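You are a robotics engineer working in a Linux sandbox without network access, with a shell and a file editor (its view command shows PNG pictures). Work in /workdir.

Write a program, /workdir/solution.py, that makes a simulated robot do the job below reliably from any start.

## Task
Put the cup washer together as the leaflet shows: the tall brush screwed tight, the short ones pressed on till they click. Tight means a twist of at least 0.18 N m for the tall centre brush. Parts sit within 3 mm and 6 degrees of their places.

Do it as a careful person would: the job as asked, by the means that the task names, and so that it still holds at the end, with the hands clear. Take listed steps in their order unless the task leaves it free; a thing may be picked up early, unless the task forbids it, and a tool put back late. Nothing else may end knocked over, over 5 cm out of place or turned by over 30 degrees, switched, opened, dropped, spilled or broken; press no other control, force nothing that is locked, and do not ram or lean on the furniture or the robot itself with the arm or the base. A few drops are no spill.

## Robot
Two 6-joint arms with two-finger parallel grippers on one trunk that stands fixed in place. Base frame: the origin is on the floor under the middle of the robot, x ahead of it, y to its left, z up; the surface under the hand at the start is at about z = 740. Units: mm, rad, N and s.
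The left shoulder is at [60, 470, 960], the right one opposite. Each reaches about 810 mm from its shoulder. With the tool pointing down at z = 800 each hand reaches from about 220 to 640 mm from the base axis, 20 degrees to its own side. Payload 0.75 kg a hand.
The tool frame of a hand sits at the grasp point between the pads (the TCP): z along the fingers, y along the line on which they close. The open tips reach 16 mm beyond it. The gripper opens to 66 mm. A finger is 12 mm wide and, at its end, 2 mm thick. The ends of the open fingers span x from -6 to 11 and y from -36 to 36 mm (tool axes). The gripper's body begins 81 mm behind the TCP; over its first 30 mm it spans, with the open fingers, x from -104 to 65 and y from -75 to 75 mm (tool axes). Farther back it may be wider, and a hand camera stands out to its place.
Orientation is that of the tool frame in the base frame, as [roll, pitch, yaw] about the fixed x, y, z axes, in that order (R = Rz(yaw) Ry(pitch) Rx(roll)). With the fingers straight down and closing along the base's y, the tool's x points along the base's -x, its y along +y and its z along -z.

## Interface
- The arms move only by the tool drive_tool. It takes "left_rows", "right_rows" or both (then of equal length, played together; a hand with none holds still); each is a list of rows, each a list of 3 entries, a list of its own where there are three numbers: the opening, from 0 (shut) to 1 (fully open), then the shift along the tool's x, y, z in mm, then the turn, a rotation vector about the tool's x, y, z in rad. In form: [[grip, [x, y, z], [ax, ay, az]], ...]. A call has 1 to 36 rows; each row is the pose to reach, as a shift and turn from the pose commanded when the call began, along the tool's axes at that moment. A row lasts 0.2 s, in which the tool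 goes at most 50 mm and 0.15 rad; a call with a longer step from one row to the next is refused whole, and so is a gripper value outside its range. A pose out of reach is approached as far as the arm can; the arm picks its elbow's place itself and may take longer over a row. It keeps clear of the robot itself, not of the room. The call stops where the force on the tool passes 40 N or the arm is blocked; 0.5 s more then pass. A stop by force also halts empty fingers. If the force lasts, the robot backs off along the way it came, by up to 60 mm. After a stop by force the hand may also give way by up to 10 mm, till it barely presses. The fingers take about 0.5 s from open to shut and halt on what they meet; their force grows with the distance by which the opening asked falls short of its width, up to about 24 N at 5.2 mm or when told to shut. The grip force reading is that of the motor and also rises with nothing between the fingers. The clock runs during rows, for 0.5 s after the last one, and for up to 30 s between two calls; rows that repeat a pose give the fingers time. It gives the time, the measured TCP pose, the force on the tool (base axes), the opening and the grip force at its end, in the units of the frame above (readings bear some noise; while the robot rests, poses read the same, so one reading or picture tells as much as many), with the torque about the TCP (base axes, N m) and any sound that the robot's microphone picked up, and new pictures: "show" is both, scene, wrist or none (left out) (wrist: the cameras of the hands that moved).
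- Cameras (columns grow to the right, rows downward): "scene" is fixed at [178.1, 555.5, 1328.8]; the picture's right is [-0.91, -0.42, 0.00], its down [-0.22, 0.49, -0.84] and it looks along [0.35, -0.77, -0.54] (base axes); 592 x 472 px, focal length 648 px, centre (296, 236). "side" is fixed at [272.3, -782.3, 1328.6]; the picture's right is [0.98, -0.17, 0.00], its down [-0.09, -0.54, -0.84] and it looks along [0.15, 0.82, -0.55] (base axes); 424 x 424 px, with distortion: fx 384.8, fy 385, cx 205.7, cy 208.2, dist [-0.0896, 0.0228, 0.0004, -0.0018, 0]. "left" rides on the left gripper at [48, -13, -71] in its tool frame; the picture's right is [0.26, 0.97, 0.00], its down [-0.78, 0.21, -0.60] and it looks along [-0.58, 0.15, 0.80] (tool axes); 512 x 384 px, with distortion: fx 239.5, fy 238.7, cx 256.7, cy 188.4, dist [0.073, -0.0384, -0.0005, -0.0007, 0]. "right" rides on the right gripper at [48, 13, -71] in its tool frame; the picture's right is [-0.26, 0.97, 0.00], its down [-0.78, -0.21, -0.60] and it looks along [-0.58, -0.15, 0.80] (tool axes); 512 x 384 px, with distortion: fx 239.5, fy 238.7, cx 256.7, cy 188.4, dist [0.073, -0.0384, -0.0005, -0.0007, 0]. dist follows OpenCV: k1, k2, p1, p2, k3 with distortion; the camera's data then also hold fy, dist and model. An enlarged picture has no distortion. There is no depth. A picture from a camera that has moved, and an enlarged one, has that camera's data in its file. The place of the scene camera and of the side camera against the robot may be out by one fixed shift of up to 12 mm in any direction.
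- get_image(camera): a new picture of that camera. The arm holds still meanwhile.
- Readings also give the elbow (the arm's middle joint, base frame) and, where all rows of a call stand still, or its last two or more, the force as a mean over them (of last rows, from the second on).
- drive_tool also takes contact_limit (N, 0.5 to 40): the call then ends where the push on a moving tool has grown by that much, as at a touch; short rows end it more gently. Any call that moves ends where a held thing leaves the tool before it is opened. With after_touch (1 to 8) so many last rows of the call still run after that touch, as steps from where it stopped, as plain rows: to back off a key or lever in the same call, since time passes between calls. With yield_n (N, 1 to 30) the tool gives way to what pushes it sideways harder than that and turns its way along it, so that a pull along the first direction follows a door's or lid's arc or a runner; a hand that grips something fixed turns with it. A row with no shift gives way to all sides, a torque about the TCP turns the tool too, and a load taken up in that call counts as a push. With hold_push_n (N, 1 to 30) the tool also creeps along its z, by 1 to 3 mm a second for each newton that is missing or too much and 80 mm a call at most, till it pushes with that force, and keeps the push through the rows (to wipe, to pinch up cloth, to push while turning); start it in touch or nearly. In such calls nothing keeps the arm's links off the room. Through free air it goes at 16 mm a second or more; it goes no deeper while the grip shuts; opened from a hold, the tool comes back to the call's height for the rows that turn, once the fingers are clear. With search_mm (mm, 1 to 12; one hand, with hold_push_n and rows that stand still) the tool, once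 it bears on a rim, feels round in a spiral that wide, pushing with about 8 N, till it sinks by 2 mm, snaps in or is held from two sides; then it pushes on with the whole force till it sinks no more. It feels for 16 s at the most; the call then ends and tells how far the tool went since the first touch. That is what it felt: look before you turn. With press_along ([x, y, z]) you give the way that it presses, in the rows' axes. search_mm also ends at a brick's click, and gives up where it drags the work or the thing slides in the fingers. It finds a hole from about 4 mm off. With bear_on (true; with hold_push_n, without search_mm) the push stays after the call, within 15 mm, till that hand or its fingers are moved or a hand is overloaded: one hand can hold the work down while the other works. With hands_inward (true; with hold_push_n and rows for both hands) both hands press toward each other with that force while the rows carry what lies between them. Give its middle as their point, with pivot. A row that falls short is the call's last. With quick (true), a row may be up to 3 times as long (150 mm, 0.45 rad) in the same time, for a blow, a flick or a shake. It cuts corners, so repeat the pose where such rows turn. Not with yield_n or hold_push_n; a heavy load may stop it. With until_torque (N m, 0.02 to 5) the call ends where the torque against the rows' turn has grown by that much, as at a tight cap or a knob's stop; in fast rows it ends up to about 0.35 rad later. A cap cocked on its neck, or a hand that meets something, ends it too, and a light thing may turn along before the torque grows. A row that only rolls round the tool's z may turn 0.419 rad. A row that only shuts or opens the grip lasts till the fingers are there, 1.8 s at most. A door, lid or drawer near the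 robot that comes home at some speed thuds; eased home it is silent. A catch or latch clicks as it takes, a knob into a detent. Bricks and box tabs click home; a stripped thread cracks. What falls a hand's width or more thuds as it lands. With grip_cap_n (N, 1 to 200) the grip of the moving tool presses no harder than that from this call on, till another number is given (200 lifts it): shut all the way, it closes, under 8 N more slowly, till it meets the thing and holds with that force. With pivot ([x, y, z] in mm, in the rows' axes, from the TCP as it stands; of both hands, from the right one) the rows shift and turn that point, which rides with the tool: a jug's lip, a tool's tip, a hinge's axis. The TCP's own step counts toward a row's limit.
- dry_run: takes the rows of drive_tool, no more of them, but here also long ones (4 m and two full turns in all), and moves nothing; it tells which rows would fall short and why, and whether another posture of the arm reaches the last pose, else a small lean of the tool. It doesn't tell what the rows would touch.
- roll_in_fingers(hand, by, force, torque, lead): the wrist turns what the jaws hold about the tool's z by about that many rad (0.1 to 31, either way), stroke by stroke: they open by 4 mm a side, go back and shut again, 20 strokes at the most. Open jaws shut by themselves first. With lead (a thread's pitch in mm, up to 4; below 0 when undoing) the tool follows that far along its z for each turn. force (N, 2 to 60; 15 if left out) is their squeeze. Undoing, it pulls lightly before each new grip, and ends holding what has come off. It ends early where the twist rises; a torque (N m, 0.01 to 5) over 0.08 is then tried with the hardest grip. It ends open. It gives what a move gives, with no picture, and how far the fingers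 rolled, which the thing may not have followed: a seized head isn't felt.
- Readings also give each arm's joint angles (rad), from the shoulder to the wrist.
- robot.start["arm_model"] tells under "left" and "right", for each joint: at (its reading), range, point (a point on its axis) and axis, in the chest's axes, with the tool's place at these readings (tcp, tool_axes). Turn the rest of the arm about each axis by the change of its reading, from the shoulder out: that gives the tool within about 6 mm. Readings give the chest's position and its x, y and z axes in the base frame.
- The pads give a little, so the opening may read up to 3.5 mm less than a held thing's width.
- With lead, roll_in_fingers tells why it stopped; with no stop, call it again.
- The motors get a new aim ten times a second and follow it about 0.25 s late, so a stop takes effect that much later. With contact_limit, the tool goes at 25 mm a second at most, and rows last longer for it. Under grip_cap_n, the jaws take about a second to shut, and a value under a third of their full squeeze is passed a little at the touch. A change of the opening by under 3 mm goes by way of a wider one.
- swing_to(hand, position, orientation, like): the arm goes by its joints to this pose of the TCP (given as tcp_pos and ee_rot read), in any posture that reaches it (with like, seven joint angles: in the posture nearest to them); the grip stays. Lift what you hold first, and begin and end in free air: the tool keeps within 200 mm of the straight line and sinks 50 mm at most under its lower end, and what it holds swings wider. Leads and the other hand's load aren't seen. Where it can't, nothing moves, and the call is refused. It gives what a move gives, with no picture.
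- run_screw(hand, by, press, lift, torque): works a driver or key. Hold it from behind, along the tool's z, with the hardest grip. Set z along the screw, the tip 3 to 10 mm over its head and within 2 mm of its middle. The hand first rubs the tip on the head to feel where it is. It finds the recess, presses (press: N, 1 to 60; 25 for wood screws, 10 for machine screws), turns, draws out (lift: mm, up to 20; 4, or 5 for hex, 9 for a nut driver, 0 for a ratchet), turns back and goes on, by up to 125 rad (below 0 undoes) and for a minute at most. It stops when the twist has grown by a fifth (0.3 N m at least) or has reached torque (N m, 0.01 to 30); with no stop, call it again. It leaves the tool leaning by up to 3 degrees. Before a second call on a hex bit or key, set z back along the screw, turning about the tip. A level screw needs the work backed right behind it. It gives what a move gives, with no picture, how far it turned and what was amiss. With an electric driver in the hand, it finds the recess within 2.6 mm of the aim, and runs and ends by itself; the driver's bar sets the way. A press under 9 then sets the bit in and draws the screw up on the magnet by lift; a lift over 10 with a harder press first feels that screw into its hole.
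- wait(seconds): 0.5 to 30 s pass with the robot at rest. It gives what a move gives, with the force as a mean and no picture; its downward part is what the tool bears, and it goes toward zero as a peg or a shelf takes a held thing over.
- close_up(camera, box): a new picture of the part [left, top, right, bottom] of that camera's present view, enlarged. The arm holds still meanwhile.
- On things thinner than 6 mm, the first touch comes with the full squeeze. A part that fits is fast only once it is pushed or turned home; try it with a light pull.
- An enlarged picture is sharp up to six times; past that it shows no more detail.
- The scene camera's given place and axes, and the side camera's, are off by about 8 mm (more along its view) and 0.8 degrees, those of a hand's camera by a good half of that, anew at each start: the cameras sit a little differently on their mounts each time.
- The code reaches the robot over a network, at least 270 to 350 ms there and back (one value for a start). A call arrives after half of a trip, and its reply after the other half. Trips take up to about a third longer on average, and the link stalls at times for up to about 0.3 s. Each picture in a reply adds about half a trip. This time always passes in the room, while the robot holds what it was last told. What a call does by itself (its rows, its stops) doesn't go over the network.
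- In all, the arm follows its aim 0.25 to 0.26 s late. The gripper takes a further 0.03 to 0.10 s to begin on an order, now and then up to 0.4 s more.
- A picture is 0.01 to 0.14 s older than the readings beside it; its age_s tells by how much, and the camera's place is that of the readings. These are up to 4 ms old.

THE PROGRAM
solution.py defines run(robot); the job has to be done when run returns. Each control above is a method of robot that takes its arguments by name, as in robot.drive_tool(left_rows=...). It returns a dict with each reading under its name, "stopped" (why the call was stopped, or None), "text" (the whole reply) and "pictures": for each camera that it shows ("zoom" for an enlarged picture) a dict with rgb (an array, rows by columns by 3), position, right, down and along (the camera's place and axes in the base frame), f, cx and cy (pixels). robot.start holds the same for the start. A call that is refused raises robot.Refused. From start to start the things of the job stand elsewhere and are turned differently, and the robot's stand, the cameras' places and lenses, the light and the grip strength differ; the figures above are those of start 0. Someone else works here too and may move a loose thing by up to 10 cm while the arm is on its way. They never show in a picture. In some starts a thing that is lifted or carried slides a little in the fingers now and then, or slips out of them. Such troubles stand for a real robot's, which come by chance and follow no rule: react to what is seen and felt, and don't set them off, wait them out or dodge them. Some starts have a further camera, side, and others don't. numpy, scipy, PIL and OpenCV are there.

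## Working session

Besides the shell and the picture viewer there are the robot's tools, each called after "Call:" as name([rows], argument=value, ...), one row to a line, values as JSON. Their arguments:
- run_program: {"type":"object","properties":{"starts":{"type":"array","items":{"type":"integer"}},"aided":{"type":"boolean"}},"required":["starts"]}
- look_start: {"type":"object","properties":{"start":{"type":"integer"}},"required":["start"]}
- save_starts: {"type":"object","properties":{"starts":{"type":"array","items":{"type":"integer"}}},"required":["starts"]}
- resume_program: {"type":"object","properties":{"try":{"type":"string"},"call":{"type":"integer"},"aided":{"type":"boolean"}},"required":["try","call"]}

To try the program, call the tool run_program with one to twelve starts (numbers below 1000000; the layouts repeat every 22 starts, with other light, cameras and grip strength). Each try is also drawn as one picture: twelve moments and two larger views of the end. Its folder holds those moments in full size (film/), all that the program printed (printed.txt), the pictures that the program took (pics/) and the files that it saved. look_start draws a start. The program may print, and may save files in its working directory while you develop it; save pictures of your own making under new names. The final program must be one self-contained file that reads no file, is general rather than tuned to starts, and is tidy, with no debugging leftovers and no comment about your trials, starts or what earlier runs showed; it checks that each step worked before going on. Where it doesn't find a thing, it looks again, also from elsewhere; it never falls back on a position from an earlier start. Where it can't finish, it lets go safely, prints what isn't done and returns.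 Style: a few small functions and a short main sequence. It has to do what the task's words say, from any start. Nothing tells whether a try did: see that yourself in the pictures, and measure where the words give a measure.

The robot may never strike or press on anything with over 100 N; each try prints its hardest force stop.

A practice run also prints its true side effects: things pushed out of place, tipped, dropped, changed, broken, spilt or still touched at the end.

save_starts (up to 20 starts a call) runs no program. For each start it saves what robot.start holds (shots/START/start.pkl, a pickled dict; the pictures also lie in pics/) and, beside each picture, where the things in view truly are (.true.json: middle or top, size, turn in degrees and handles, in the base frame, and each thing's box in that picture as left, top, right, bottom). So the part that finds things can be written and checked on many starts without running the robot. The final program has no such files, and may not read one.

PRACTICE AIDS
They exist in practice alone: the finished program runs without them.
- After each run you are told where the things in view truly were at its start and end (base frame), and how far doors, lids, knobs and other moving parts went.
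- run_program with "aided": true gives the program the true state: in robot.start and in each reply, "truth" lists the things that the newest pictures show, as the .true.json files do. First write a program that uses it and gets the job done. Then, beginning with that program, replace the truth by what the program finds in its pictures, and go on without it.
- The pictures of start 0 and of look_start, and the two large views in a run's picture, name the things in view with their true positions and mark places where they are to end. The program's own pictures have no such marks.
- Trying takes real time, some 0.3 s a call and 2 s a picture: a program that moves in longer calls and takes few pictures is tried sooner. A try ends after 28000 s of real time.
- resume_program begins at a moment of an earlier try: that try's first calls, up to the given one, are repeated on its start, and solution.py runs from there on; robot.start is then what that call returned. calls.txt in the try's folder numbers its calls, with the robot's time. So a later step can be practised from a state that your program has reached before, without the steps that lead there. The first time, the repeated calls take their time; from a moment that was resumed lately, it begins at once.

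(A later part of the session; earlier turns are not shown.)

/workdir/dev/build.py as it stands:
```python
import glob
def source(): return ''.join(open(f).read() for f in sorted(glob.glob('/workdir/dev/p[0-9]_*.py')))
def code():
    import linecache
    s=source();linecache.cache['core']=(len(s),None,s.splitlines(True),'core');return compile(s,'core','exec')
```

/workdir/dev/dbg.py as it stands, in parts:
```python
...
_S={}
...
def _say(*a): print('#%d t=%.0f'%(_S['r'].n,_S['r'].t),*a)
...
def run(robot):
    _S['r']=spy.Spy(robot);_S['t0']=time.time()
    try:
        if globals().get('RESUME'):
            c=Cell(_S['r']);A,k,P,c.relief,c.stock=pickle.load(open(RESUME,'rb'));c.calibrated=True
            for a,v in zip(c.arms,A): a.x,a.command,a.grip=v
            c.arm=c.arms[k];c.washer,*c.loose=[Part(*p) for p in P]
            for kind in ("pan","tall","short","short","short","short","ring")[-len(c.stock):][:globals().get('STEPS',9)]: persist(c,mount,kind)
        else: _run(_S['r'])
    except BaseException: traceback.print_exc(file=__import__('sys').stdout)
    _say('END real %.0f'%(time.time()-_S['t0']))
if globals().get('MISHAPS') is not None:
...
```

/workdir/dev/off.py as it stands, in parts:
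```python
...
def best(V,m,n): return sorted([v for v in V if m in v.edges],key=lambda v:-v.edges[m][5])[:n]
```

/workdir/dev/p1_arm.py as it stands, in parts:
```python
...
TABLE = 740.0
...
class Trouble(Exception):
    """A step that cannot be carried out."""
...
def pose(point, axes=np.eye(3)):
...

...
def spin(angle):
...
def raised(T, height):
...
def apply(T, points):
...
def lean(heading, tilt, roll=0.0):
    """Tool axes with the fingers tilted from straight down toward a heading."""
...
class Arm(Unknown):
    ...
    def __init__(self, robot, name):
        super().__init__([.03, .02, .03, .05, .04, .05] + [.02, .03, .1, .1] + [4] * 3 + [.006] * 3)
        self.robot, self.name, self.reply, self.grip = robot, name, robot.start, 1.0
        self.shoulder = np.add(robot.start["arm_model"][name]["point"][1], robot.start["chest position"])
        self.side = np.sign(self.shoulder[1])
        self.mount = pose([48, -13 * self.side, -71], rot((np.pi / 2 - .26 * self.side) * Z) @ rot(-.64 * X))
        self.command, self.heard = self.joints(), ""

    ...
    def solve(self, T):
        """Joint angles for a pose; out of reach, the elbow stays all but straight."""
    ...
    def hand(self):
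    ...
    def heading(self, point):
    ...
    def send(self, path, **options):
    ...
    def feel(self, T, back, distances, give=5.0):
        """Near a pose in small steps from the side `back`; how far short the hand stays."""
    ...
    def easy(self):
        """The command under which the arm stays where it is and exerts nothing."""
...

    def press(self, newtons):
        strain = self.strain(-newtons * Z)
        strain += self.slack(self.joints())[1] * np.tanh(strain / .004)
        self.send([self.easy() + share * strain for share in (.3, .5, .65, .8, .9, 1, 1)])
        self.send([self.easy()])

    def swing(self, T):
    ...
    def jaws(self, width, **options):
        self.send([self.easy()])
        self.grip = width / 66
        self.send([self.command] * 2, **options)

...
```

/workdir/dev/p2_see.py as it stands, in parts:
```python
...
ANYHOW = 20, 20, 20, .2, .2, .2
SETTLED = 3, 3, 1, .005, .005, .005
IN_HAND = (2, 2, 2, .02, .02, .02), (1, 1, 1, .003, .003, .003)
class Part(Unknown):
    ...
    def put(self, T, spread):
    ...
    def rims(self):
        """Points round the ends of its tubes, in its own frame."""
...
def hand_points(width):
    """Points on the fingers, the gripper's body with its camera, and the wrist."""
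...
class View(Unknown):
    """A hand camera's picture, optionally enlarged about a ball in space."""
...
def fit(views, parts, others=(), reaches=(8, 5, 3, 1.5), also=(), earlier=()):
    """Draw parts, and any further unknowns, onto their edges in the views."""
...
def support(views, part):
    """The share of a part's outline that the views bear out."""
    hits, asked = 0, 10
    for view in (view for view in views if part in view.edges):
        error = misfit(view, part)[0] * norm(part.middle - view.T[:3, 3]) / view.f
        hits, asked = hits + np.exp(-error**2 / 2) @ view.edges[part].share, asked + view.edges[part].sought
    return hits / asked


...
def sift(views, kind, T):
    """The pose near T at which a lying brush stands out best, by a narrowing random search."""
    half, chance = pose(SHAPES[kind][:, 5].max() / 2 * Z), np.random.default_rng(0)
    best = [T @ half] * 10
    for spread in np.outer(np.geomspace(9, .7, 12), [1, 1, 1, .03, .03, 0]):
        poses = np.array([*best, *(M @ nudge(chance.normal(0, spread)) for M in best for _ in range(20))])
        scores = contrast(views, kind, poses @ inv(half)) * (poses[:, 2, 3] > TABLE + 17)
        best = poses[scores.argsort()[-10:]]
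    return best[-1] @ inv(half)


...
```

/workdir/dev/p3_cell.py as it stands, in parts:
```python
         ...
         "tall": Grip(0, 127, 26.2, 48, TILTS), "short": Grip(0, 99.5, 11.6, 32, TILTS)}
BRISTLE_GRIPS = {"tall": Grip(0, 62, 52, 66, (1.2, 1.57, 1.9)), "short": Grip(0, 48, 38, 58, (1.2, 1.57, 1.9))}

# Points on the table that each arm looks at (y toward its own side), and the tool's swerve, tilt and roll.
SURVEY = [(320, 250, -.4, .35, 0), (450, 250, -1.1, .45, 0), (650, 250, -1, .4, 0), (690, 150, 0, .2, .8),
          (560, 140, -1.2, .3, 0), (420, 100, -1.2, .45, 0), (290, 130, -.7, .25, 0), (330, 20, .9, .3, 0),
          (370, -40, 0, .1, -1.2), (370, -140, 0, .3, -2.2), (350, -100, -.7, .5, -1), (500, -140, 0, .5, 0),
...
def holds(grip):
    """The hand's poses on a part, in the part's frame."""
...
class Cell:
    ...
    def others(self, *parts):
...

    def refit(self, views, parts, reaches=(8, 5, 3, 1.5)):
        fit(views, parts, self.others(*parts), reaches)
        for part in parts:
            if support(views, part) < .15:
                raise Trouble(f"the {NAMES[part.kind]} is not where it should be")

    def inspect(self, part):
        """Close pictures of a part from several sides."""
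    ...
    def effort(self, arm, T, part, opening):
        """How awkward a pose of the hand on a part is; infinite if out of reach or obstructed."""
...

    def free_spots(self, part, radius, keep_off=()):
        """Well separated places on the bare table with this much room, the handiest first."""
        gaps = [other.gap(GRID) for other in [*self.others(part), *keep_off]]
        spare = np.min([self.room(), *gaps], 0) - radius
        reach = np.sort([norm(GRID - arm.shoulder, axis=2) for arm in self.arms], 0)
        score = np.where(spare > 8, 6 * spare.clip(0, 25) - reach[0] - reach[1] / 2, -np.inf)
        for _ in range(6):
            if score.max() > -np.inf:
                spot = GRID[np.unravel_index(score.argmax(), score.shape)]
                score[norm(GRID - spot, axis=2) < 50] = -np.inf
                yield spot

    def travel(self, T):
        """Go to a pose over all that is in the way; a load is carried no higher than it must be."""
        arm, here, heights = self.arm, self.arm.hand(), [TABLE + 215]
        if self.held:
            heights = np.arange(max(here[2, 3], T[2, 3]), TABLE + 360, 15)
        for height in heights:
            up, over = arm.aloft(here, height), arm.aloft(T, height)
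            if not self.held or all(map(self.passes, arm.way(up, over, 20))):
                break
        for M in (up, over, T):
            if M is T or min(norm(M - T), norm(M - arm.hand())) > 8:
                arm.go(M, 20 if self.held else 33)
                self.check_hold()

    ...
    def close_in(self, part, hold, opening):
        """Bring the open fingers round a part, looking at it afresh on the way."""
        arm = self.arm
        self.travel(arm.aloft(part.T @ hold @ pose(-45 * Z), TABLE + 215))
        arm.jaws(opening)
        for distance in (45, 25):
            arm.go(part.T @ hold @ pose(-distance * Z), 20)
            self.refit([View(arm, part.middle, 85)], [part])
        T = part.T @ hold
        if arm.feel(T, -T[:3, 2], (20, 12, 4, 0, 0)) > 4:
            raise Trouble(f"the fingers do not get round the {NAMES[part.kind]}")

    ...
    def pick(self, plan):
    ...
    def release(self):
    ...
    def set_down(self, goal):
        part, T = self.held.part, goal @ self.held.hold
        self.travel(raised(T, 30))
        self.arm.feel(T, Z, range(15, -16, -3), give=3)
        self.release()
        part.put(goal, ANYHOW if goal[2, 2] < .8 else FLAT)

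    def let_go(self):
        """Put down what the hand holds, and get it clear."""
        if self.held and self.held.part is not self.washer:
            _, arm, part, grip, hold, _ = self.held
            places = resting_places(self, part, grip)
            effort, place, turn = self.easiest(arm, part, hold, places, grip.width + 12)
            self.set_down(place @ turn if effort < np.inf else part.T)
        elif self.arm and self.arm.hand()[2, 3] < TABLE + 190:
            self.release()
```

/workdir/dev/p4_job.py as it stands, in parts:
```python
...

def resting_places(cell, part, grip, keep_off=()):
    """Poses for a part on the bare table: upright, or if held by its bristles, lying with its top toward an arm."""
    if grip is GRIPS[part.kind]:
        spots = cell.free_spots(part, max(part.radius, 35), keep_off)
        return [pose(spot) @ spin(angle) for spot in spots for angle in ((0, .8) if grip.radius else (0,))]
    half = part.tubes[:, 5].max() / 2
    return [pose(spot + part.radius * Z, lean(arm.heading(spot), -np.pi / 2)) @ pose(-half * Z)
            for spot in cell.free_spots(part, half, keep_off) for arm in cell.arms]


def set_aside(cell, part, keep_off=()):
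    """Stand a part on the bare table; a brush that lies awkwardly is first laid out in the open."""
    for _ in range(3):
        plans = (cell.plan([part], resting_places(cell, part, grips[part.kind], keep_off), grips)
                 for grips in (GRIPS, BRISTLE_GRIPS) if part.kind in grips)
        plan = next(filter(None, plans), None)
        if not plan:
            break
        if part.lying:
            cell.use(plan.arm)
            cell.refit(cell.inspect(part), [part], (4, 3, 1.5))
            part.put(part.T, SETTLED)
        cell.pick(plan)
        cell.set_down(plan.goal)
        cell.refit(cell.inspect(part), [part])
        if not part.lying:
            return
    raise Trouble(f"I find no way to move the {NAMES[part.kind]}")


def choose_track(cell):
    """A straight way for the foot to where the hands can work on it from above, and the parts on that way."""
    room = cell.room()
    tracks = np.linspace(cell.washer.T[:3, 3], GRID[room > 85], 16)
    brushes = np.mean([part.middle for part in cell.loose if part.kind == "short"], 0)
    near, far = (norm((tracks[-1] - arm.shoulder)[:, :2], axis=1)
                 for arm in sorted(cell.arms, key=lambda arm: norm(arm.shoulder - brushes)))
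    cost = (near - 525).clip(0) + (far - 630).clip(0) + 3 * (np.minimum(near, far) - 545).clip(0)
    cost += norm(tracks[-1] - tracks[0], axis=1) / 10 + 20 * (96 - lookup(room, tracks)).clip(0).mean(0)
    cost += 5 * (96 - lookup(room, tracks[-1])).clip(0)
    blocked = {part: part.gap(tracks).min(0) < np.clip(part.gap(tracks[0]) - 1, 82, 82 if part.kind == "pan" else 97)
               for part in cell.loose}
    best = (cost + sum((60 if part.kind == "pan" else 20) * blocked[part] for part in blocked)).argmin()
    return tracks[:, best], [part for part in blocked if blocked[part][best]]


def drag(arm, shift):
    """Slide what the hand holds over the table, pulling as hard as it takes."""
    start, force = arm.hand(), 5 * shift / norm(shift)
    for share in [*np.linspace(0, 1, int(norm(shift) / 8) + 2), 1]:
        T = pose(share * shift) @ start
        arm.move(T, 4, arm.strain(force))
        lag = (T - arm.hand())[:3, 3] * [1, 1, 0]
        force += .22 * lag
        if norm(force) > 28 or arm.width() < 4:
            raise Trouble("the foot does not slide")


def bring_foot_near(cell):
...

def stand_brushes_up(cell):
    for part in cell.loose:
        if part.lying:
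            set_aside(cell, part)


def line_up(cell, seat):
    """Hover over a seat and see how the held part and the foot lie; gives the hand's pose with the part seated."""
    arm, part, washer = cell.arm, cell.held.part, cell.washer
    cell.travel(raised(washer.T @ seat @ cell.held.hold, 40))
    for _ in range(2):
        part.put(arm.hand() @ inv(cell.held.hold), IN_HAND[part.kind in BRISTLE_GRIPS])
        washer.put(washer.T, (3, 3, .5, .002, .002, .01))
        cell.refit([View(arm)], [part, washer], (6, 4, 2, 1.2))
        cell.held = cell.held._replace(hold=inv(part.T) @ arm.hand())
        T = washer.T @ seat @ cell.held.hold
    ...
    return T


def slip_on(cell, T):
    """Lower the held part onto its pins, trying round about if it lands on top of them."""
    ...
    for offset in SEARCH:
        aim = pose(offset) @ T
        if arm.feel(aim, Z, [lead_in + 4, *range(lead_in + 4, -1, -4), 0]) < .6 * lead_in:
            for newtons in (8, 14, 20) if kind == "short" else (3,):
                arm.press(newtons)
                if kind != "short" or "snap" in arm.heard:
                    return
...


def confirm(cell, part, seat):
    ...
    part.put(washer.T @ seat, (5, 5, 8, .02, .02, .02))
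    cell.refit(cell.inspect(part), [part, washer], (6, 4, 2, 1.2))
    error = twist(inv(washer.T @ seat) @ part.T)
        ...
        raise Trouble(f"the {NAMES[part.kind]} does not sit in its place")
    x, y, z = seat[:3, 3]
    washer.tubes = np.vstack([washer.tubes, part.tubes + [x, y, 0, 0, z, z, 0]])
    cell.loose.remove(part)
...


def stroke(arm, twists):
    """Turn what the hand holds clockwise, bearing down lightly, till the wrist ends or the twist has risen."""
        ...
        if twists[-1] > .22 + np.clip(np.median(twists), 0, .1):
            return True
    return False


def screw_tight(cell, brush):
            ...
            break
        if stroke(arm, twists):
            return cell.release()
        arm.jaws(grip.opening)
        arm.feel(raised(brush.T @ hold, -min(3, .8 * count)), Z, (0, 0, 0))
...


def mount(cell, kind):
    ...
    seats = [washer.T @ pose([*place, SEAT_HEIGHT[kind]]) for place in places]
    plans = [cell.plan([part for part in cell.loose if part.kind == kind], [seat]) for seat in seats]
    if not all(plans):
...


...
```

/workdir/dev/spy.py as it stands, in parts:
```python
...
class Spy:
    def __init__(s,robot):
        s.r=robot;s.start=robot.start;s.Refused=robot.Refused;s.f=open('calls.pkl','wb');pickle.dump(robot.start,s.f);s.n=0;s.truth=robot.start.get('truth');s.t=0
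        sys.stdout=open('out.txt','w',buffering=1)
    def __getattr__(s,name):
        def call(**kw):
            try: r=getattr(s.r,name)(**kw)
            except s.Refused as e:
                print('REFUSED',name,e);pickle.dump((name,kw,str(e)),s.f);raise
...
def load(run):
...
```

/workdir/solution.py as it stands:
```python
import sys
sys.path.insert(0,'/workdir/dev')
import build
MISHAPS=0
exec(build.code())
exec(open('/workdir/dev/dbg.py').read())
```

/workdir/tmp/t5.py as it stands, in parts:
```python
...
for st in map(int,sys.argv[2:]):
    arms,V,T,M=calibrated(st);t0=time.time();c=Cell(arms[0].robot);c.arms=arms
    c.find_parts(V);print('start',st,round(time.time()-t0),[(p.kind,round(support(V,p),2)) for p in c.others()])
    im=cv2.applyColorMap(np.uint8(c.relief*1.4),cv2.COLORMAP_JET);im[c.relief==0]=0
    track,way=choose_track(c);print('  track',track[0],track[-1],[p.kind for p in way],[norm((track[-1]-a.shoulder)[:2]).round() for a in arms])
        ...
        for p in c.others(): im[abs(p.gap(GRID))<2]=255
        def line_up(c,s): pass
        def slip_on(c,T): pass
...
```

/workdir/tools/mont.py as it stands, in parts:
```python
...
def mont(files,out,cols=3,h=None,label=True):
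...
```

```bash
cd /workdir && cat > dev/moves.py <<'E'
import sys;sys.path.insert(0,'/workdir/dev');import spy
start,calls=spy.load(sys.argv[1]);key=sys.argv[2];lo,hi=map(int,sys.argv[3:5]) if len(sys.argv)>3 else (0,99999);last=None
for n,(name,kw,r) in enumerate(calls,1):
    if not isinstance(r,dict) or not lo<=n<=hi: continue
    ts=[(t['centre'],t.get('yaw'),t.get('tilt')) for t in r.get('truth') or [] if key in t['name']]
    if ts:
        new=[t for t in ts if t not in (last or [])]
        if new: print(n,'(prev seen %s)'%globals().get('seen'),r['t'],new,'L',r.get('left_tcp_pos'),'R',r.get('right_tcp_pos'))
        last=(last or [])+new;seen=n
E
python dev/moves.py runs/016_start4 ring; python - <<'E'
import sys;sys.path.insert(0,'/workdir/dev');import spy,os,glob
start,calls=spy.load('runs/016_start4')
for n in list(range(470,476))+list(range(521,526)): r=calls[n-1][2];print(n,r['left_tcp_pos'],r['left_force'],r['left_width'],r['text'].partition('heard')[2])
for n in range(148,176,2): r=calls[n-1][2];print(n,r['right_tcp_pos'],r['right_force'])
fs=sorted(glob.glob('runs/016_start4/fit_*'));print([(f[-10:-4],round(os.path.getmtime(f)-os.path.getmtime(fs[0]))) for f in fs[:14]])
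E
python - <<'E'
import sys;sys.path.insert(0,'/workdir/tools');from mont import mont
import cv2
mont([cv2.resize(cv2.imread('/workdir/runs/016_start4/fit_%04d_0.jpg'%n),None,fx=.5,fy=.5,interpolation=cv2.INTER_AREA) for n in (208,211,264,391,393,546,409,511,561)],'/workdir/tmp/a.png',3)
E
```

```text
1 (prev seen None) 1.8 [([358.0, 35.0, 746.0], -45.0, 0)] L [362.9, 488.4, 1057.7] R [347.9, -64.3, 989.9]
106 (prev seen 105) 286.6 [([356.0, 35.0, 746.0], -43.0, 0)] L [359.4, 490.6, 1060.6] R [358.4, -21.5, 760.7]
107 (prev seen 106) 289.9 [([355.0, 34.0, 784.0], -43.0, 0)] L [359.4, 490.5, 1060.6] R [357.6, -22.3, 799.2]
108 (prev seen 107) 291.8 [([355.0, 35.0, 798.0], -43.0, 1)] L [359.4, 490.5, 1060.6] R [357.4, -22.1, 812.9]
109 (prev seen 108) 296.2 [([567.0, -204.0, 801.0], -89.0, 0)] L [359.4, 490.5, 1060.6] R [530.1, -245.0, 813.4]
110 (prev seen 109) 298.1 [([566.0, -205.0, 777.0], -89.0, 0)] L [359.4, 490.6, 1060.6] R [528.9, -245.2, 790.4]
111 (prev seen 110) 300.7 [([566.0, -204.0, 760.0], -88.0, 0)] L [359.4, 490.5, 1060.6] R [528.7, -245.1, 772.9]
112 (prev seen 111) 302.3 [([567.0, -204.0, 760.0], -89.0, 0)] L [359.4, 490.5, 1060.6] R [530.1, -244.2, 772.9]
113 (prev seen 112) 304.4 [([568.0, -203.0, 757.0], -89.0, 0)] L [359.4, 490.6, 1060.6] R [530.7, -243.9, 768.9]
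114 (prev seen 113) 306.2 [([563.0, -205.0, 749.0], -88.0, 1)] L [359.4, 490.5, 1060.6] R [526.6, -245.4, 762.4]
115 (prev seen 114) 308.1 [([567.0, -203.0, 749.0], -89.0, 0)] L [359.4, 490.5, 1060.6] R [529.5, -244.1, 762.0]
116 (prev seen 115) 309.7 [([568.0, -203.0, 750.0], -88.0, 0)] L [359.4, 490.5, 1060.6] R [530.8, -243.6, 762.2]
117 (prev seen 116) 311.6 [([569.0, -202.0, 747.0], -88.0, 1)] L [359.4, 490.5, 1060.6] R [532.0, -243.2, 758.8]
118 (prev seen 117) 313.6 [([567.0, -203.0, 746.0], -89.0, 0)] L [359.4, 490.5, 1060.6] R [530.6, -243.6, 758.6]
120 (prev seen 119) 316.1 [([568.0, -202.0, 746.0], -89.0, 0)] L [359.4, 490.5, 1060.6] R [531.1, -243.9, 758.7]
195 (prev seen 194) 476.9 [([574.0, -173.0, 746.0], -88.0, 0)] L [359.4, 490.5, 1060.6] R [462.2, -219.6, 787.1]
470 [424.3, 36.3, 876.6] [-2.8, 1.9, 0.2] 11.8 
471 [424.2, 36.0, 875.2] [-9.4, 11.2, 7.2] 11.8 : snap
472 [424.1, 35.8, 875.5] [-2.9, 3.2, -5.0] 11.8 
473 [424.0, 35.9, 875.5] [-14.6, 16.1, -10.8] 11.8 
474 [424.6, 35.7, 876.5] [9.5, -11.1, 1.7] 23.6 : pop
475 [424.6, 36.0, 918.5] [14.8, -17.4, 3.5] 23.6 
521 [314.5, 34.6, 877.5] [-5.5, 9.0, -2.7] 11.6 
522 [314.1, 34.5, 875.8] [-5.9, 9.1, 6.1] 11.6 : snap
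523 [314.1, 34.6, 876.9] [-2.1, 3.8, 0.6] 11.6 : pop
524 [313.9, 34.1, 876.7] [0.2, 0.3, -1.5] 11.6 
525 [313.7, 34.4, 878.0] [-6.0, 10.8, -3.5] 23.6 
148 [535.9, -22.5, 777.7] [0.4, 0.6, -0.2]
150 [533.4, -22.5, 777.9] [6.9, -6.1, -0.5]
152 [517.4, -18.1, 778.2] [19.7, 3.9, -0.4]
154 [501.1, -10.5, 778.1] [17.2, 2.3, -0.9]
156 [487.2, -6.4, 778.3] [20.5, 4.1, 0.2]
158 [472.8, -1.0, 778.1] [16.9, 1.4, 0.5]
160 [457.2, 4.8, 778.2] [15.0, 0.7, -0.2]
162 [444.7, 8.8, 778.2] [14.2, 1.2, 0.0]
164 [430.5, 12.9, 778.2] [14.5, -1.9, 0.0]
166 [415.2, 18.7, 778.5] [13.7, -2.3, 0.5]
168 [401.6, 23.0, 778.6] [12.1, -5.6, -0.8]
170 [388.1, 29.1, 778.6] [17.4, 4.7, -0.2]
172 [376.6, 31.6, 778.9] [15.6, -2.0, -0.4]
174 [375.5, 32.0, 778.6] [4.4, 6.4, 0.2]
[('0097_0', 0), ('0099_0', 4), ('0133_0', 134), ('0133_1', 134), ('0133_2', 134), ('0139_0', 154), ('0141_0', 158), ('0188_0', 290), ('0188_1', 290), ('0188_2', 290), ('0194_0', 308), ('0196_0', 313), ('0208_0', 358), ('0211_0', 369)]
```

View /workdir/tmp/a.png

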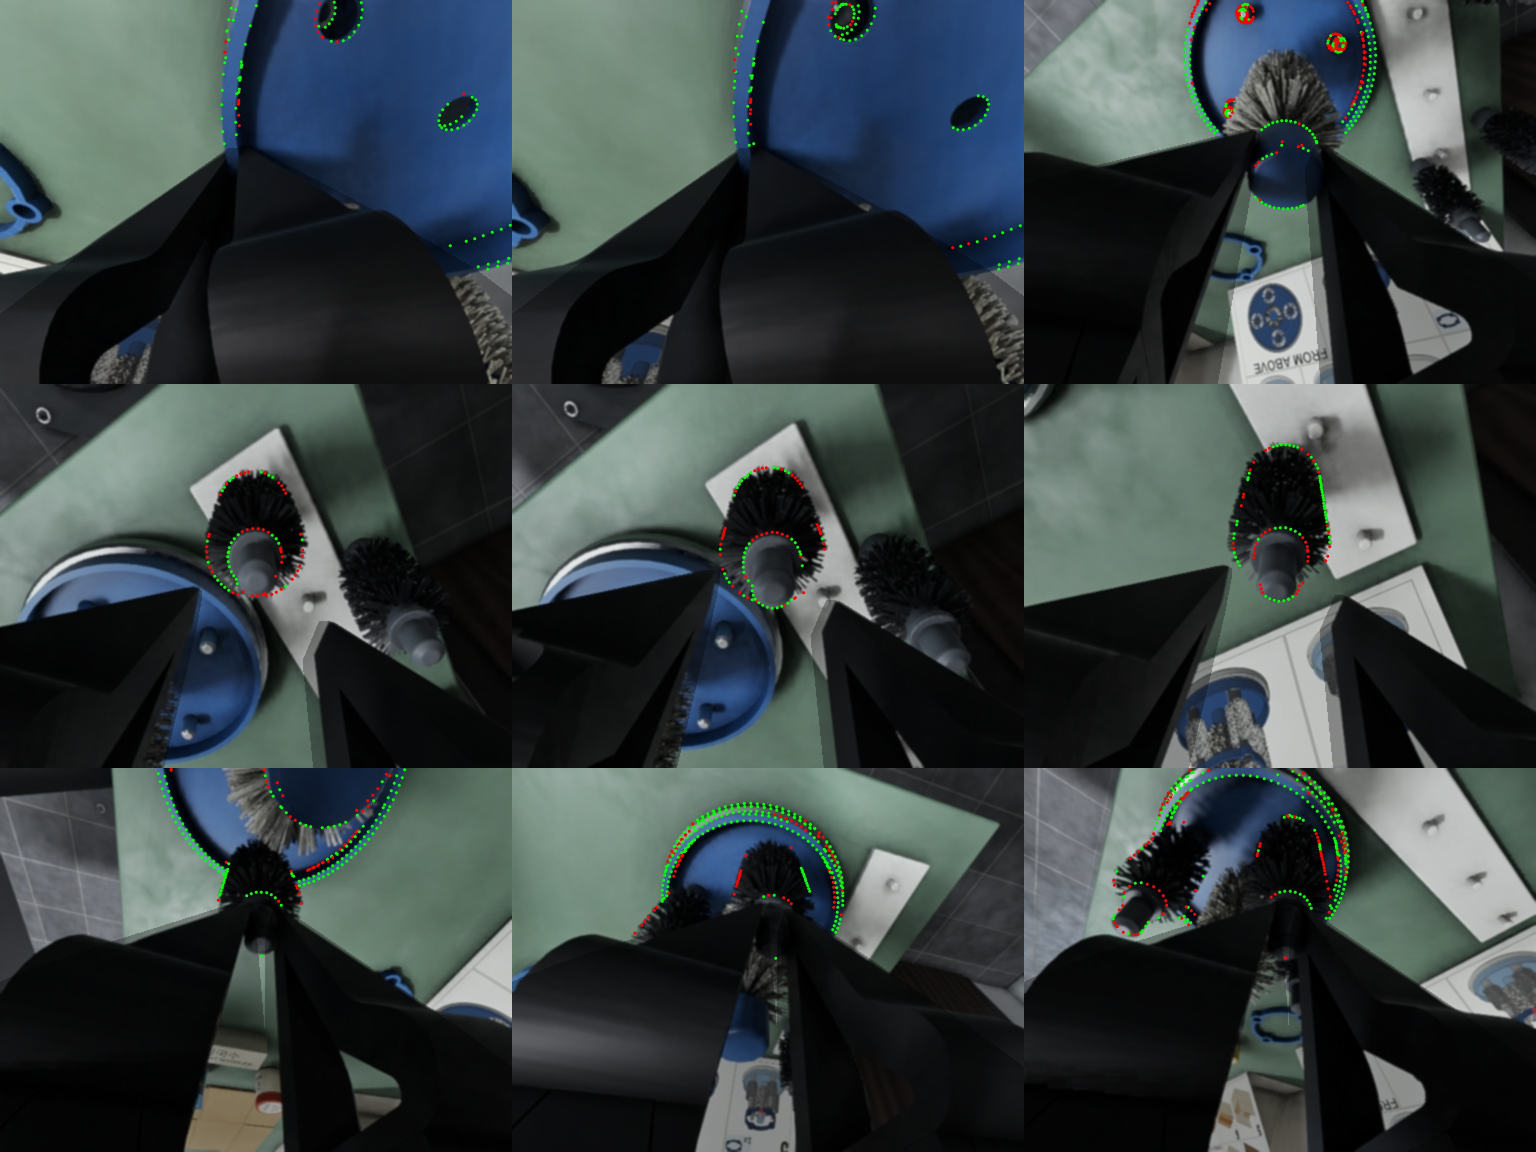

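```bash
cd /workdir && export OMP_NUM_THREADS=1 OPENBLAS_NUM_THREADS=1
python - <<'E'
def sub(f,a,b):
    s=open(f).read();assert s.count(a)==1,(a,s.count(a));open(f,'w').write(s.replace(a,b))
sub('dev/p1_arm.py','''        self.send([self.easy() + share * strain for share in (.3, .5, .65, .8, .9, 1, 1)])
        self.send([self.easy()])
''','''        self.send([self.easy() + share * strain for share in (.3, .55, .75, .9, 1, 1, 1, .6)])
''')
sub('dev/p1_arm.py','''    def press(self, newtons):
''','''    def press(self, newtons):
        """Bear straight down, and go on doing so more lightly."""
''')
sub('dev/p1_arm.py','''        self.send([self.easy()])
        self.grip = width / 66''','''        self.grip = width / 66''')
sub('dev/p2_see.py','hits, asked = 0, 10','hits, asked = 2, 10')
sub('dev/p3_cell.py','''    def refit(self, views, parts, reaches=(8, 5, 3, 1.5)):
        fit(views, parts, self.others(*parts), reaches)
        for part in parts:
            if support(views, part) < .15:''','''    def refit(self, views, parts, reaches=(6, 4, 2, 1.2), least=.22):
        fit(views, parts, self.others(*parts), reaches)
        for part in parts:
            if support(views, part) < least:''')
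sub('dev/p3_cell.py','''            self.refit([View(arm, part.middle, 85)], [part])
''','''            part.put(part.T, SETTLED)
            self.refit([View(arm, part.middle, 85)], [part])
''')
sub('dev/p2_see.py','SETTLED = 3, 3, 1, .005, .005, .005','SETTLED = 3, 3, .5, .003, .003, .01')
sub('dev/p3_cell.py','(20, 12, 4, 0, 0)','(14, 4, 0, 0)')
sub('dev/p3_cell.py','''self.arm.feel(T, Z, range(15, -16, -3), give=3)
''','''self.arm.feel(T, Z, (10, *range(9, -16, -3)), give=3)
        self.arm.send([self.arm.easy()])
''')
sub('dev/p3_cell.py','''        elif self.arm and self.arm.hand()[2, 3] < TABLE + 190:
''','''        elif self.arm and self.arm.hand()[2, 3] < TABLE + 190:
            self.arm.send([self.arm.easy()])
''')
sub('dev/p4_job.py','''            part.put(part.T, SETTLED)
        cell.pick''','''        cell.pick''')
sub('dev/p4_job.py','''        cell.refit(cell.inspect(part), [part])
''','''        cell.refit(cell.inspect(part), [part], (12, 8, 5, 3, 1.5))
''')
sub('dev/p4_job.py','''            raise Trouble("the foot does not slide")
''','''            raise Trouble("the foot does not slide")
    arm.send([arm.easy()])
''')
sub('dev/p4_job.py','''        washer.put(washer.T, (3, 3, .5, .002, .002, .01))
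        cell.refit([View(arm)], [part, washer], (6, 4, 2, 1.2))''','''        washer.put(washer.T, SETTLED)
        cell.refit([View(arm)], [part, washer], least=.12)''')
sub('dev/p4_job.py','''cell.refit(cell.inspect(part), [part, washer], (6, 4, 2, 1.2))''','''cell.refit(cell.inspect(part), [part, washer])''')
sub('dev/p4_job.py','''        if arm.feel(aim, Z, [lead_in + 4, *range(lead_in + 4, -1, -4), 0]) < .6 * lead_in:''','''        if arm.feel(aim, Z, [lead_in + 4, *range(lead_in + 4, 2, -5), 0]) < .6 * lead_in:''')
sub('dev/p4_job.py','''kind != "short" or "snap" in arm.heard:''','''kind != "short" or clicked(arm):''')
sub('dev/p4_job.py','''def slip_on(cell, T):''','''def clicked(arm):
    """Whether a snap was heard, and no pop after it."""
    return arm.heard.rfind("snap") > arm.heard.rfind("pop")


def slip_on(cell, T):''')
sub('dev/p4_job.py','''    x, y, z = seat[:3, 3]
''','''    if part.kind == "short" and not clicked(cell.arm):
        raise Trouble("the short brush has come loose again")
    x, y, z = seat[:3, 3]
''')
sub('dev/p4_job.py','''            return True
    return False
''','''            return True
''')
sub('dev/p4_job.py','''        if stroke(arm, twists):
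            return cell.release()
''','''        tight = stroke(arm, twists)
        arm.send([arm.easy()])
        if tight:
            return cell.release()
''')
sub('dev/spy.py',"            try: r=getattr(s.r,name)(**kw)\n","            t0=time.time()\n            try: r=getattr(s.r,name)(**kw);s.real[name]=s.real.get(name,0)+time.time()-t0\n")
sub('dev/spy.py',"s.r=robot;","s.r=robot;s.real={};")
sub('dev/dbg.py',"_say('END real %.0f'%(time.time()-_S['t0']))","_say('END real %.0f'%(time.time()-_S['t0']),{k:round(v) for k,v in _S['r'].real.items()})")
E
python tmp/t5.py tmp/a.png 7 | sed 's/np.float64//g'
```

```text
start 7 33 [('foot', (0.59)), ('pan', (0.46)), ('ring', (0.53)), ('tall', (0.61)), ('short', (0.51)), ('short', (0.5)), ('short', (0.49)), ('short', (0.39))]
  track [491.83 -60.27 740.24] [300.  -8. 740.] ['ring'] [(535.0), (521.0)]
   ring right eff 0.42 w 5 [315. -66. 758.] -> [ 501. -298.  758.] tilt 0.00 0.00 [ 1.52 -0.    0.9   1.  ] [ 1.54 -0.    0.88  0.36] 33s
   foot right eff 1.77 w 7.2 [489. -63. 777.] -> [304. -10. 777.] tilt 0.60 0.60 [ 1.51  0.09  0.27 -0.12] [ 1.11  0.59  1.32 -2.09] 34s
  TROUBLE I find no way to move the short brush
```

```bash
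cd /workdir && export OMP_NUM_THREADS=1 OPENBLAS_NUM_THREADS=1; cat > dev/ed.py <<'E'
import glob
def sub(a,b):
    fs=[f for f in sorted(glob.glob('/workdir/dev/p[0-9]_*.py')) if a in open(f).read()]
    assert len(fs)==1 and open(fs[0]).read().count(a)==1,('MATCHES',fs,a)
    s=open(fs[0]).read();open(fs[0],'w').write(s.replace(a,b))
def span(a,z,b):
    f,=[f for f in sorted(glob.glob('/workdir/dev/p[0-9]_*.py')) if a in open(f).read()]
    s=open(f).read();i=s.index(a);j=s.index(z,i) if z else len(s);open(f,'w').write(s[:i]+b+s[j:])
E
python - <<'E'
exec(open('dev/ed.py').read())
span('BRISTLE_GRIPS = {','\n\n# Points on the table','''ACROSS = .8, 1, 1.25, 1.57, 1.9, 2.15, 2.35
BRISTLE_GRIPS = {"tall": Grip(0, 62, 52, 66, ACROSS), "short": Grip(0, 48, 38, 58, ACROSS)}''')
span('def resting_places(','def choose_track','''def set_aside(cell, part, keep_off=()):
    """Stand a part on the bare table; a brush that lies awkwardly is first laid out in the open."""
    for _ in range(4):
        plans = (cell.plan([part], cell.resting_places(part, tilt, keep_off), grips)
                 for grips, tilt in ((GRIPS, 0), (BRISTLE_GRIPS, -np.pi / 2), (BRISTLE_GRIPS, np.pi / 2))
                 if part.kind in grips)
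        plan = next(filter(None, plans), None)
        if not plan:
            break
        if part.lying:
            cell.use(plan.arm)
            cell.refit(cell.inspect(part), [part], (4, 3, 1.5))
        cell.pick(plan)
        cell.set_down(plan.goal)
        views = cell.inspect(part)
        if part.lying:
            part.put(sift(views, part.kind, part.T), ANYHOW)
        cell.refit(views, [part], (3, 2, 1.5) if part.lying else (12, 8, 5, 3, 1.5))
        if not part.lying:
            return
    raise Trouble(f"I find no way to move the {NAMES[part.kind]}")


''')
sub('''    def travel(self, T):''','''    def resting_places(self, part, tilt, keep_off=()):
        """Poses for a part on the bare table: upright, or tilted over so that it lies in line with an arm."""
        half = part.tubes[:, 5].max() / 2
        if tilt:
            return [pose(spot + part.radius * Z, lean(arm.heading(spot), tilt)) @ pose(-half * Z)
                    for spot in self.free_spots(part, half, keep_off) for arm in self.arms]
        return [pose(spot) @ spin(angle) for spot in self.free_spots(part, max(part.radius, 35), keep_off)
                for angle in ((0,) if part.kind in BRISTLE_GRIPS else (0, .8))]

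    def travel(self, T):''')
sub('places = resting_places(self, part, grip)','places = self.resting_places(part, np.pi / 2 if grip.tilts is ACROSS else 0)')
sub('def free_spots(self, part, radius, keep_off=()):','def free_spots(self, part, radius, keep_off):')
E
sed -i 's/^ims=\[\]/ims=[];sift=lambda v,k,T:T/' tmp/t5.py; python tmp/t5.py tmp/a.png 7 | sed 's/np.float64//g' | head -8; sed -i 's/MISHAPS=0/MISHAPS=2/' solution.py
```

```text
Traceback (most recent call last):
  File "/workdir/tmp/t5.py", line 13, in <module>
    c.find_parts(V);print('start',st,round(time.time()-t0),[(p.kind,round(support(V,p),2)) for p in c.others()])
    ~~~~~~~~~~~~^^^
  File "core", line 789, in find_parts
    raise Trouble("of the parts I find only: " + ", ".join(part.kind for part in found))
Trouble: of the parts I find only: foot, pan, ring, tall, short, short, short
```

```bash
cd /workdir && export OMP_NUM_THREADS=1 OPENBLAS_NUM_THREADS=1; sed -i 's/^ims=\[\];sift=.*/ims=[];_s=sift;sift=lambda v,k,T:_s(v,k,T) if v else T/' tmp/t5.py; python tmp/t5.py tmp/a.png 7 | sed 's/np.float64//g' | sed -n 3,9p
```

```text
   ring right eff 0.42 w 5 [315. -66. 758.] -> [ 501. -298.  758.] tilt 0.00 0.00 [ 1.52 -0.    0.9   1.  ] [ 1.54 -0.    0.88  0.36] 35s
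   foot right eff 1.77 w 7.2 [489. -63. 777.] -> [304. -10. 777.] tilt 0.60 0.60 [ 1.51  0.09  0.27 -0.12] [ 1.11  0.59  1.32 -2.09] 36s
  TROUBLE I find no way to move the short brush
```

```bash
cd /workdir && export OMP_NUM_THREADS=1 OPENBLAS_NUM_THREADS=1; cat > tmp/t6.py <<'E'
exec(open('tmp/t5.py').read())
p=[p for p in c.loose if p.lying][0];print(p.T)
for grips in (GRIPS,BRISTLE_GRIPS):
  g=grips['short']
  for arm in c.arms:
    out=[]
    for h in holds(g):
        for a in np.arange(16)*np.pi/8:
            T=p.T@spin(a)@h;P=apply(T,hand_points(g.opening))
            if T[2,2]<-.45 and arm.solve(T)[2]>.42: out.append((round(np.arccos(-h[2,2]),2),T[:3,2],arm.solve(T),P[:,2].min().round(1),c.effort(arm,T,p,g.opening)))
    for o in sorted(out,key=lambda o:-o[3])[:6]: print(g.width,arm.name,*o)
print([T[:3,3].round() for T in c.resting_places(p,np.pi/2)])
E
python tmp/t6.py tmp/a.png 7 | sed 's/np.float64//g' | sed -n 6,60p
```

```text
[[ -0.17   0.95   0.26 564.56]
 [ -0.05   0.26  -0.97  87.48]
 [ -0.98  -0.18   0.   758.56]
 [  0.     0.     0.     1.  ]]
11.6 right 1.0 [ 0.32  0.64 -0.69] [ 0.6   1.12  0.91  0.79  0.51 -2.  ] 739.8 inf
11.6 right 1.0 [ 0.32  0.64 -0.69] [0.6  1.12 0.91 0.79 0.51 1.14] 729.5 inf
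11.6 right 0.8 [ 0.21  0.78 -0.59] [ 0.54  1.19  0.84  1.12  0.67 -2.32] 726.8 inf
11.6 right 1.0 [ 0.54  0.7  -0.46] [0.63 1.08 1.2  2.26 0.33 2.63] 714.7 inf
11.6 right 0.6 [ 0.1   0.88 -0.47] [ 0.48  1.32  0.67  1.27  0.88 -2.42] 708.7 inf
11.6 right 0.8 [ 0.21  0.78 -0.59] [0.54 1.19 0.84 1.12 0.67 0.82] 707.4 inf
38 left 2.35 [ 0.06 -0.71 -0.7 ] [-0.52  1.23  0.68 -0.85  0.9   1.15] 742.7 inf
38 left 1.9 [ 0.28 -0.26 -0.92] [-0.69  1.25  0.48 -0.03  1.02  0.66] 742.0 inf
38 left 1.9 [ 0.28 -0.26 -0.92] [-0.69  1.25  0.48 -0.03  1.02 -2.48] 742.0 inf
38 left 2.35 [ 0.33 -0.64 -0.69] [-0.6   1.05  1.07 -0.92  0.45  1.53] 741.9 inf
38 left 2.15 [ 0.31 -0.49 -0.82] [-0.64  1.08  0.91 -0.37  0.6   0.98] 741.7 inf
38 left 2.15 [ 0.31 -0.49 -0.82] [-0.64  1.08  0.91 -0.37  0.6  -2.16] 741.7 inf
38 right 1.25 [ 0.44  0.44 -0.78] [0.77 1.26 0.57 0.02 0.65 1.96] 732.6 inf
38 right 1.25 [ 0.44  0.44 -0.78] [ 0.77  1.26  0.57  0.02  0.65 -1.18] 732.6 inf
38 right 1.0 [ 0.32  0.64 -0.69] [ 0.68  1.23  0.7   0.61  0.55 -1.75] 732.3 inf
38 right 1.0 [ 0.32  0.64 -0.69] [0.68 1.23 0.7  0.61 0.55 1.39] 729.3 inf
38 right 1.57 [ 0.81  0.22 -0.54] [ 0.92  1.27  0.71 -1.15  0.6   3.04] 727.8 inf
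38 right 1.57 [ 0.81  0.22 -0.54] [ 0.92  1.27  0.71 -1.15  0.6  -0.11] 727.8 inf
[array([418., -37., 758.]), array([ 411., -125.,  758.]), array([432.,   9., 758.]), array([428., -78., 758.]), array([468., -46., 758.]), array([ 460., -130.,  758.]), array([460.,  46., 758.]), array([461., -39., 758.]), array([481.,  -1., 758.]), array([477., -83., 758.]), array([414.,  64., 758.]), array([416., -25., 758.])]
```

```bash
cd /workdir && export OMP_NUM_THREADS=1 OPENBLAS_NUM_THREADS=1; python - <<'E'
exec(open('dev/ed.py').read())
sub('''    return best[-1] @ inv(half)
''','''    x, y, z = best[-1][:3, 2]
    return pose(best[-1][:3, 3], lean(np.arctan2(y, x), np.arccos(-z))) @ inv(half)
''')
span('def stand_brushes_up','def line_up','''def ready_parts(cell, kind):
    """The parts of a kind that can be taken; fallen brushes are stood up once they are needed or in the way."""
    def upright():
        return [part for part in cell.loose if part.kind == kind and not part.lying]

    for brush in [part for part in cell.loose if part.lying]:
        points = apply(brush.T, brush.rims())
        if any(part.gap(points).min() < 0 for part in [cell.washer, *upright()]) or brush.kind == kind and not upright():
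            set_aside(cell, brush)
    return upright()


''')
sub('''    stand_brushes_up(cell)
    washer, places = cell.washer, [(0, 0)]''','''    parts, washer, places = ready_parts(cell, kind), cell.washer, [(0, 0)]''')
sub('cell.plan([part for part in cell.loose if part.kind == kind], [seat])','cell.plan(parts, [seat])')
E
sed -i '/stand_brushes_up/d' tmp/t5.py; python tmp/t5.py tmp/a.png 7 | sed 's/np.float64//g' | sed -n 7,19p
```

```text
   short left eff 0.71 w 11.6 [488. 133. 864.] -> [300. -61. 876.] tilt 0.15 0.15 [ 1.24 -0.02  1.08  0.14] [ 0.92 -0.07  1.27  0.45] 38s
Traceback (most recent call last):
  File "/workdir/tmp/t5.py", line 24, in <module>
    for k in ("pan", "tall", "short", "short", "short", "short", "ring"): mount(c,k)
                                                                          ~~~~~^^^^^
  File "core", line 1131, in mount
    confirm(cell, plan.part, seat)
    ~~~~~~~^^^^^^^^^^^^^^^^^^^^^^^
  File "core", line 1075, in confirm
    if part.kind == "short" and not clicked(cell.arm):
                                    ~~~~~~~^^^^^^^^^^
  File "core", line 1048, in clicked
    return arm.heard.rfind("snap") > arm.heard.rfind("pop")
           ^^^^^^^^^
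AttributeError: 'NoneType' object has no attribute 'heard'
```

```bash
cd /workdir && export OMP_NUM_THREADS=1 OPENBLAS_NUM_THREADS=1; sed -i 's/^ims=\[\];/clicked=lambda a:1;ims=[];/' tmp/t5.py; python tmp/t5.py tmp/a.png 7 | sed 's/np.float64//g' | sed -n 10,19p
```

```text
  TROUBLE I find no way to move the short brush
```

```bash
cd /workdir && export OMP_NUM_THREADS=1 OPENBLAS_NUM_THREADS=1; sed -i 's/if T\[2,2\]<-.45 and arm.solve(T)\[2\]>.42:/if T[2,2]<-.45 and arm.solve(T)[2]>.42 and P[:,2].min()>734:/' tmp/t6.py; python tmp/t6.py tmp/a.png 7 | sed 's/np.float64//g' | sed -n 11,60p | cut -c1-160
```

```text
[[  0.     0.97   0.26 564.57]
 [ -0.     0.26  -0.97  87.46]
 [ -1.     0.     0.   758.57]
 [  0.     0.     0.     1.  ]]
11.6 right 1.0 [ 0.17  0.6  -0.78] [0.58 1.27 0.55 0.57 0.86 1.5 ] 742.2 inf
11.6 right 1.0 [ 0.17  0.6  -0.78] [ 0.58  1.27  0.55  0.57  0.86 -1.64] 742.2 inf
11.6 right 0.8 [ 0.09  0.74 -0.67] [ 0.52  1.33  0.51  0.85  0.92 -1.87] 742.0 inf
38 left 2.35 [ 0.19 -0.68 -0.71] [-0.55  1.12  0.9  -0.86  0.69  1.32] 748.1 2.8021401409485662
38 left 2.15 [ 0.15 -0.53 -0.83] [-0.59  1.2   0.65 -0.48  0.89  0.95] 747.9 inf
38 left 2.15 [ 0.15 -0.53 -0.83] [-0.59  1.2   0.65 -0.48  0.89 -2.19] 747.9 inf
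38 left 2.35 [ 0.19 -0.68 -0.71] [-0.55  1.12  0.9  -0.86  0.69 -1.82] 745.4 2.7848319861894444
38 left 1.9 [ 0.44 -0.22 -0.87] [-0.74  1.13  0.77  0.19  0.76  0.53] 737.2 inf
38 left 1.9 [ 0.44 -0.22 -0.87] [-0.74  1.13  0.77  0.19  0.76 -2.61] 737.2 inf
[array([ 273., -149.,  758.]), array([ 254., -248.,  758.]), array([ 313., -127.,  758.]), array([ 296., -222.,  758.]), array([ 354., -104.,  758.]), array([ 3
```

```bash
cd /workdir && export OMP_NUM_THREADS=1 OPENBLAS_NUM_THREADS=1; python - <<'E'
exec(open('dev/ed.py').read())
sub('''6 * spare.clip(0, 25) - reach[0] - reach[1] / 2, -np.inf)
        for _ in range(6):''','''6 * spare.clip(0, 25) - reach[0] - reach[1], -np.inf)
        for _ in range(10):''')
sub('reach = np.sort([norm(GRID - arm.shoulder, axis=2) for arm in self.arms], 0)','reach = sum(norm(GRID - arm.shoulder, axis=2) for arm in self.arms)')
sub('reach[0] - reach[1]','reach')
sub('axis=2) < 50] = -np.inf','axis=2) < 60] = -np.inf')
import pickle;print(pickle.load(open('shots/0/start.pkl','rb'))['arm_model']['left']['range'])
E
python tmp/t5.py tmp/a.png 7 | sed 's/np.float64//g' | sed -n 10,19p
```

```text
[[-3.05433, 3.05433], [-1.81514, 1.22173], [0.0, 0.0], [0.03491, 3.10669], [-3.05433, 3.05433], [-1.8326, 2.19911], [-3.05433, 3.05433]]
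  TROUBLE I find no way to move the short brush
```

```bash
cd /workdir && export OMP_NUM_THREADS=1 OPENBLAS_NUM_THREADS=1; cat > tmp/t6.py <<'E'
exec(open('tmp/t5.py').read())
p=[p for p in c.loose if p.lying][0];g=BRISTLE_GRIPS['short'];arm=c.arms[0]
h=list(holds(g))[-2]
for G in c.resting_places(p,np.pi/2)[::2]:
    T=min([G@spin(a)@h for a in np.arange(16)*np.pi/8],key=lambda T:T[2,2]);print(T[:3,3],G[:3,2],T[:3,2],arm.solve(T),arm.solve(raised(T,40)),c.effort(arm,T,p,50))
E
python tmp/t6.py tmp/a.png 7 | sed 's/np.float64//g' | sed -n 11,60p | cut -c1-190
```

```text
[ 286.56 -171.92  763.48] [ 0.33 -0.94  0.  ] [ 0.23 -0.66 -0.71] [-1.23  1.02  1.12 -0.    0.23  0.  ] [-1.23  0.94  1.13 -0.    0.29  0.  ] inf
[ 346.23 -168.05  763.48] [ 0.41 -0.91  0.  ] [ 0.29 -0.64 -0.71] [-1.15  1.09  0.97 -0.    0.31  0.  ] [-1.15  1.01  0.99 -0.    0.37  0.  ] inf
[ 397.88 -132.23  763.48] [ 0.49 -0.87  0.  ] [ 0.34 -0.61 -0.71] [-1.06  1.06  1.04  0.    0.27 -0.  ] [-1.06  0.97  1.06  0.    0.33 -0.  ] inf
[445.53 -84.45 763.48] [ 0.57 -0.82  0.  ] [ 0.4  -0.58 -0.71] [-0.96  1.    1.15 -0.    0.21  0.  ] [-0.96  0.92  1.17 -0.    0.27  0.  ] inf
[ 362.28 -228.03  763.48] [ 0.4  -0.92  0.  ] [ 0.28 -0.64 -0.71] [-1.16  1.36  0.4  -0.    0.6   0.  ] [-1.16  1.3   0.4  -0.    0.67  0.  ] inf
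[465.16   3.27 763.48] [ 0.66 -0.76  0.  ] [ 0.46 -0.53 -0.71] [-0.86  0.84  1.51 -0.    0.02  0.  ] [-0.86  0.75  1.52 -0.    0.09  0.  ] inf
[497.21 -48.69 763.48] [ 0.64 -0.76  0.  ] [ 0.45 -0.54 -0.71] [-0.87  1.01  1.13 -0.    0.22  0.  ] [-0.87  0.93  1.15 -0.    0.28  0.  ] inf
[524.93   7.05 763.48] [ 0.71 -0.71  0.  ] [ 0.5  -0.5  -0.71] [-0.78  0.94  1.28 -0.    0.14  0.  ] [-0.78  0.86  1.3  -0.    0.21  0.  ] inf
[533.23 -96.68 763.48] [ 0.64 -0.77  0.  ] [ 0.45 -0.54 -0.71] [-0.87  1.33  0.47 -0.    0.56  0.  ] [-0.87  1.24  0.52 -0.    0.6   0.  ] inf
[ 601.69 -388.34  763.48] [ 0.53 -0.85  0.  ] [ 0.38 -0.59 -0.71] [-1.01  1.34  0.4  -0.    0.63 -0.  ] [-1.01  1.29  0.4  -0.    0.67  0.  ] inf
```

```bash
cd /workdir && export OMP_NUM_THREADS=1 OPENBLAS_NUM_THREADS=1; python - <<'E'
exec(open('dev/ed.py').read())
span('    def resting_places(','        return [pose(spot) @ spin','''    def resting_places(self, part, swerves, keep_off=()):
        """Poses for a part on the bare table: upright, or lying with its top these angles off the way to an arm."""
        half = part.tubes[:, 5].max() / 2
        if swerves:
            choices = product(self.free_spots(part, half, keep_off), self.arms, swerves)
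            return [pose(spot + part.radius * Z, lean(arm.heading(spot) + swerve, -np.pi / 2)) @ pose(-half * Z)
                    for spot, arm, swerve in choices]
''')
sub('np.pi / 2 if grip.tilts is ACROSS else 0','(-2.5, -.5, 1.5) if grip.tilts is ACROSS else ()')
sub('''cell.resting_places(part, tilt, keep_off), grips)
                 for grips, tilt in ((GRIPS, 0), (BRISTLE_GRIPS, -np.pi / 2), (BRISTLE_GRIPS, np.pi / 2))''','''cell.resting_places(part, swerves, keep_off), grips)
                 for grips, swerves in ((GRIPS, ()), (BRISTLE_GRIPS, (-.5, .5)), (BRISTLE_GRIPS, (-2.5, 2.5)))''')
E
python tmp/t5.py tmp/a.png 7 | sed 's/np.float64//g' | sed -n 10,19p
```

```text
   short left eff 4.25 w 38 [578.  36. 764.] -> [469.   4. 763.] tilt 0.78 0.78 [ 0.9  -0.86  0.69  1.32] [ 1.06 -0.94  0.91  1.7 ] 48s
   short right eff 2.18 w 11.6 [456. -54. 764.] -> [ 256. -268.  853.] tilt 0.57 1.00 [ 1.47  0.74  0.52 -1.25] [1.66 0.01 1.83 0.01] 48s
   short right eff 0.35 w 11.6 [ 252. -272.  856.] -> [299.  46. 875.] tilt 0.00 0.00 [ 2.33 -0.    0.82  0.41] [ 0.77 -0.    1.48 -0.44] 49s
   ring right eff 0.57 w 5 [ 501. -290.  758.] -> [338. -46. 874.] tilt 0.00 0.00 [ 1.53 -0.    0.89  0.37] [ 1.27 -0.    1.25  0.2 ] 49s
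```

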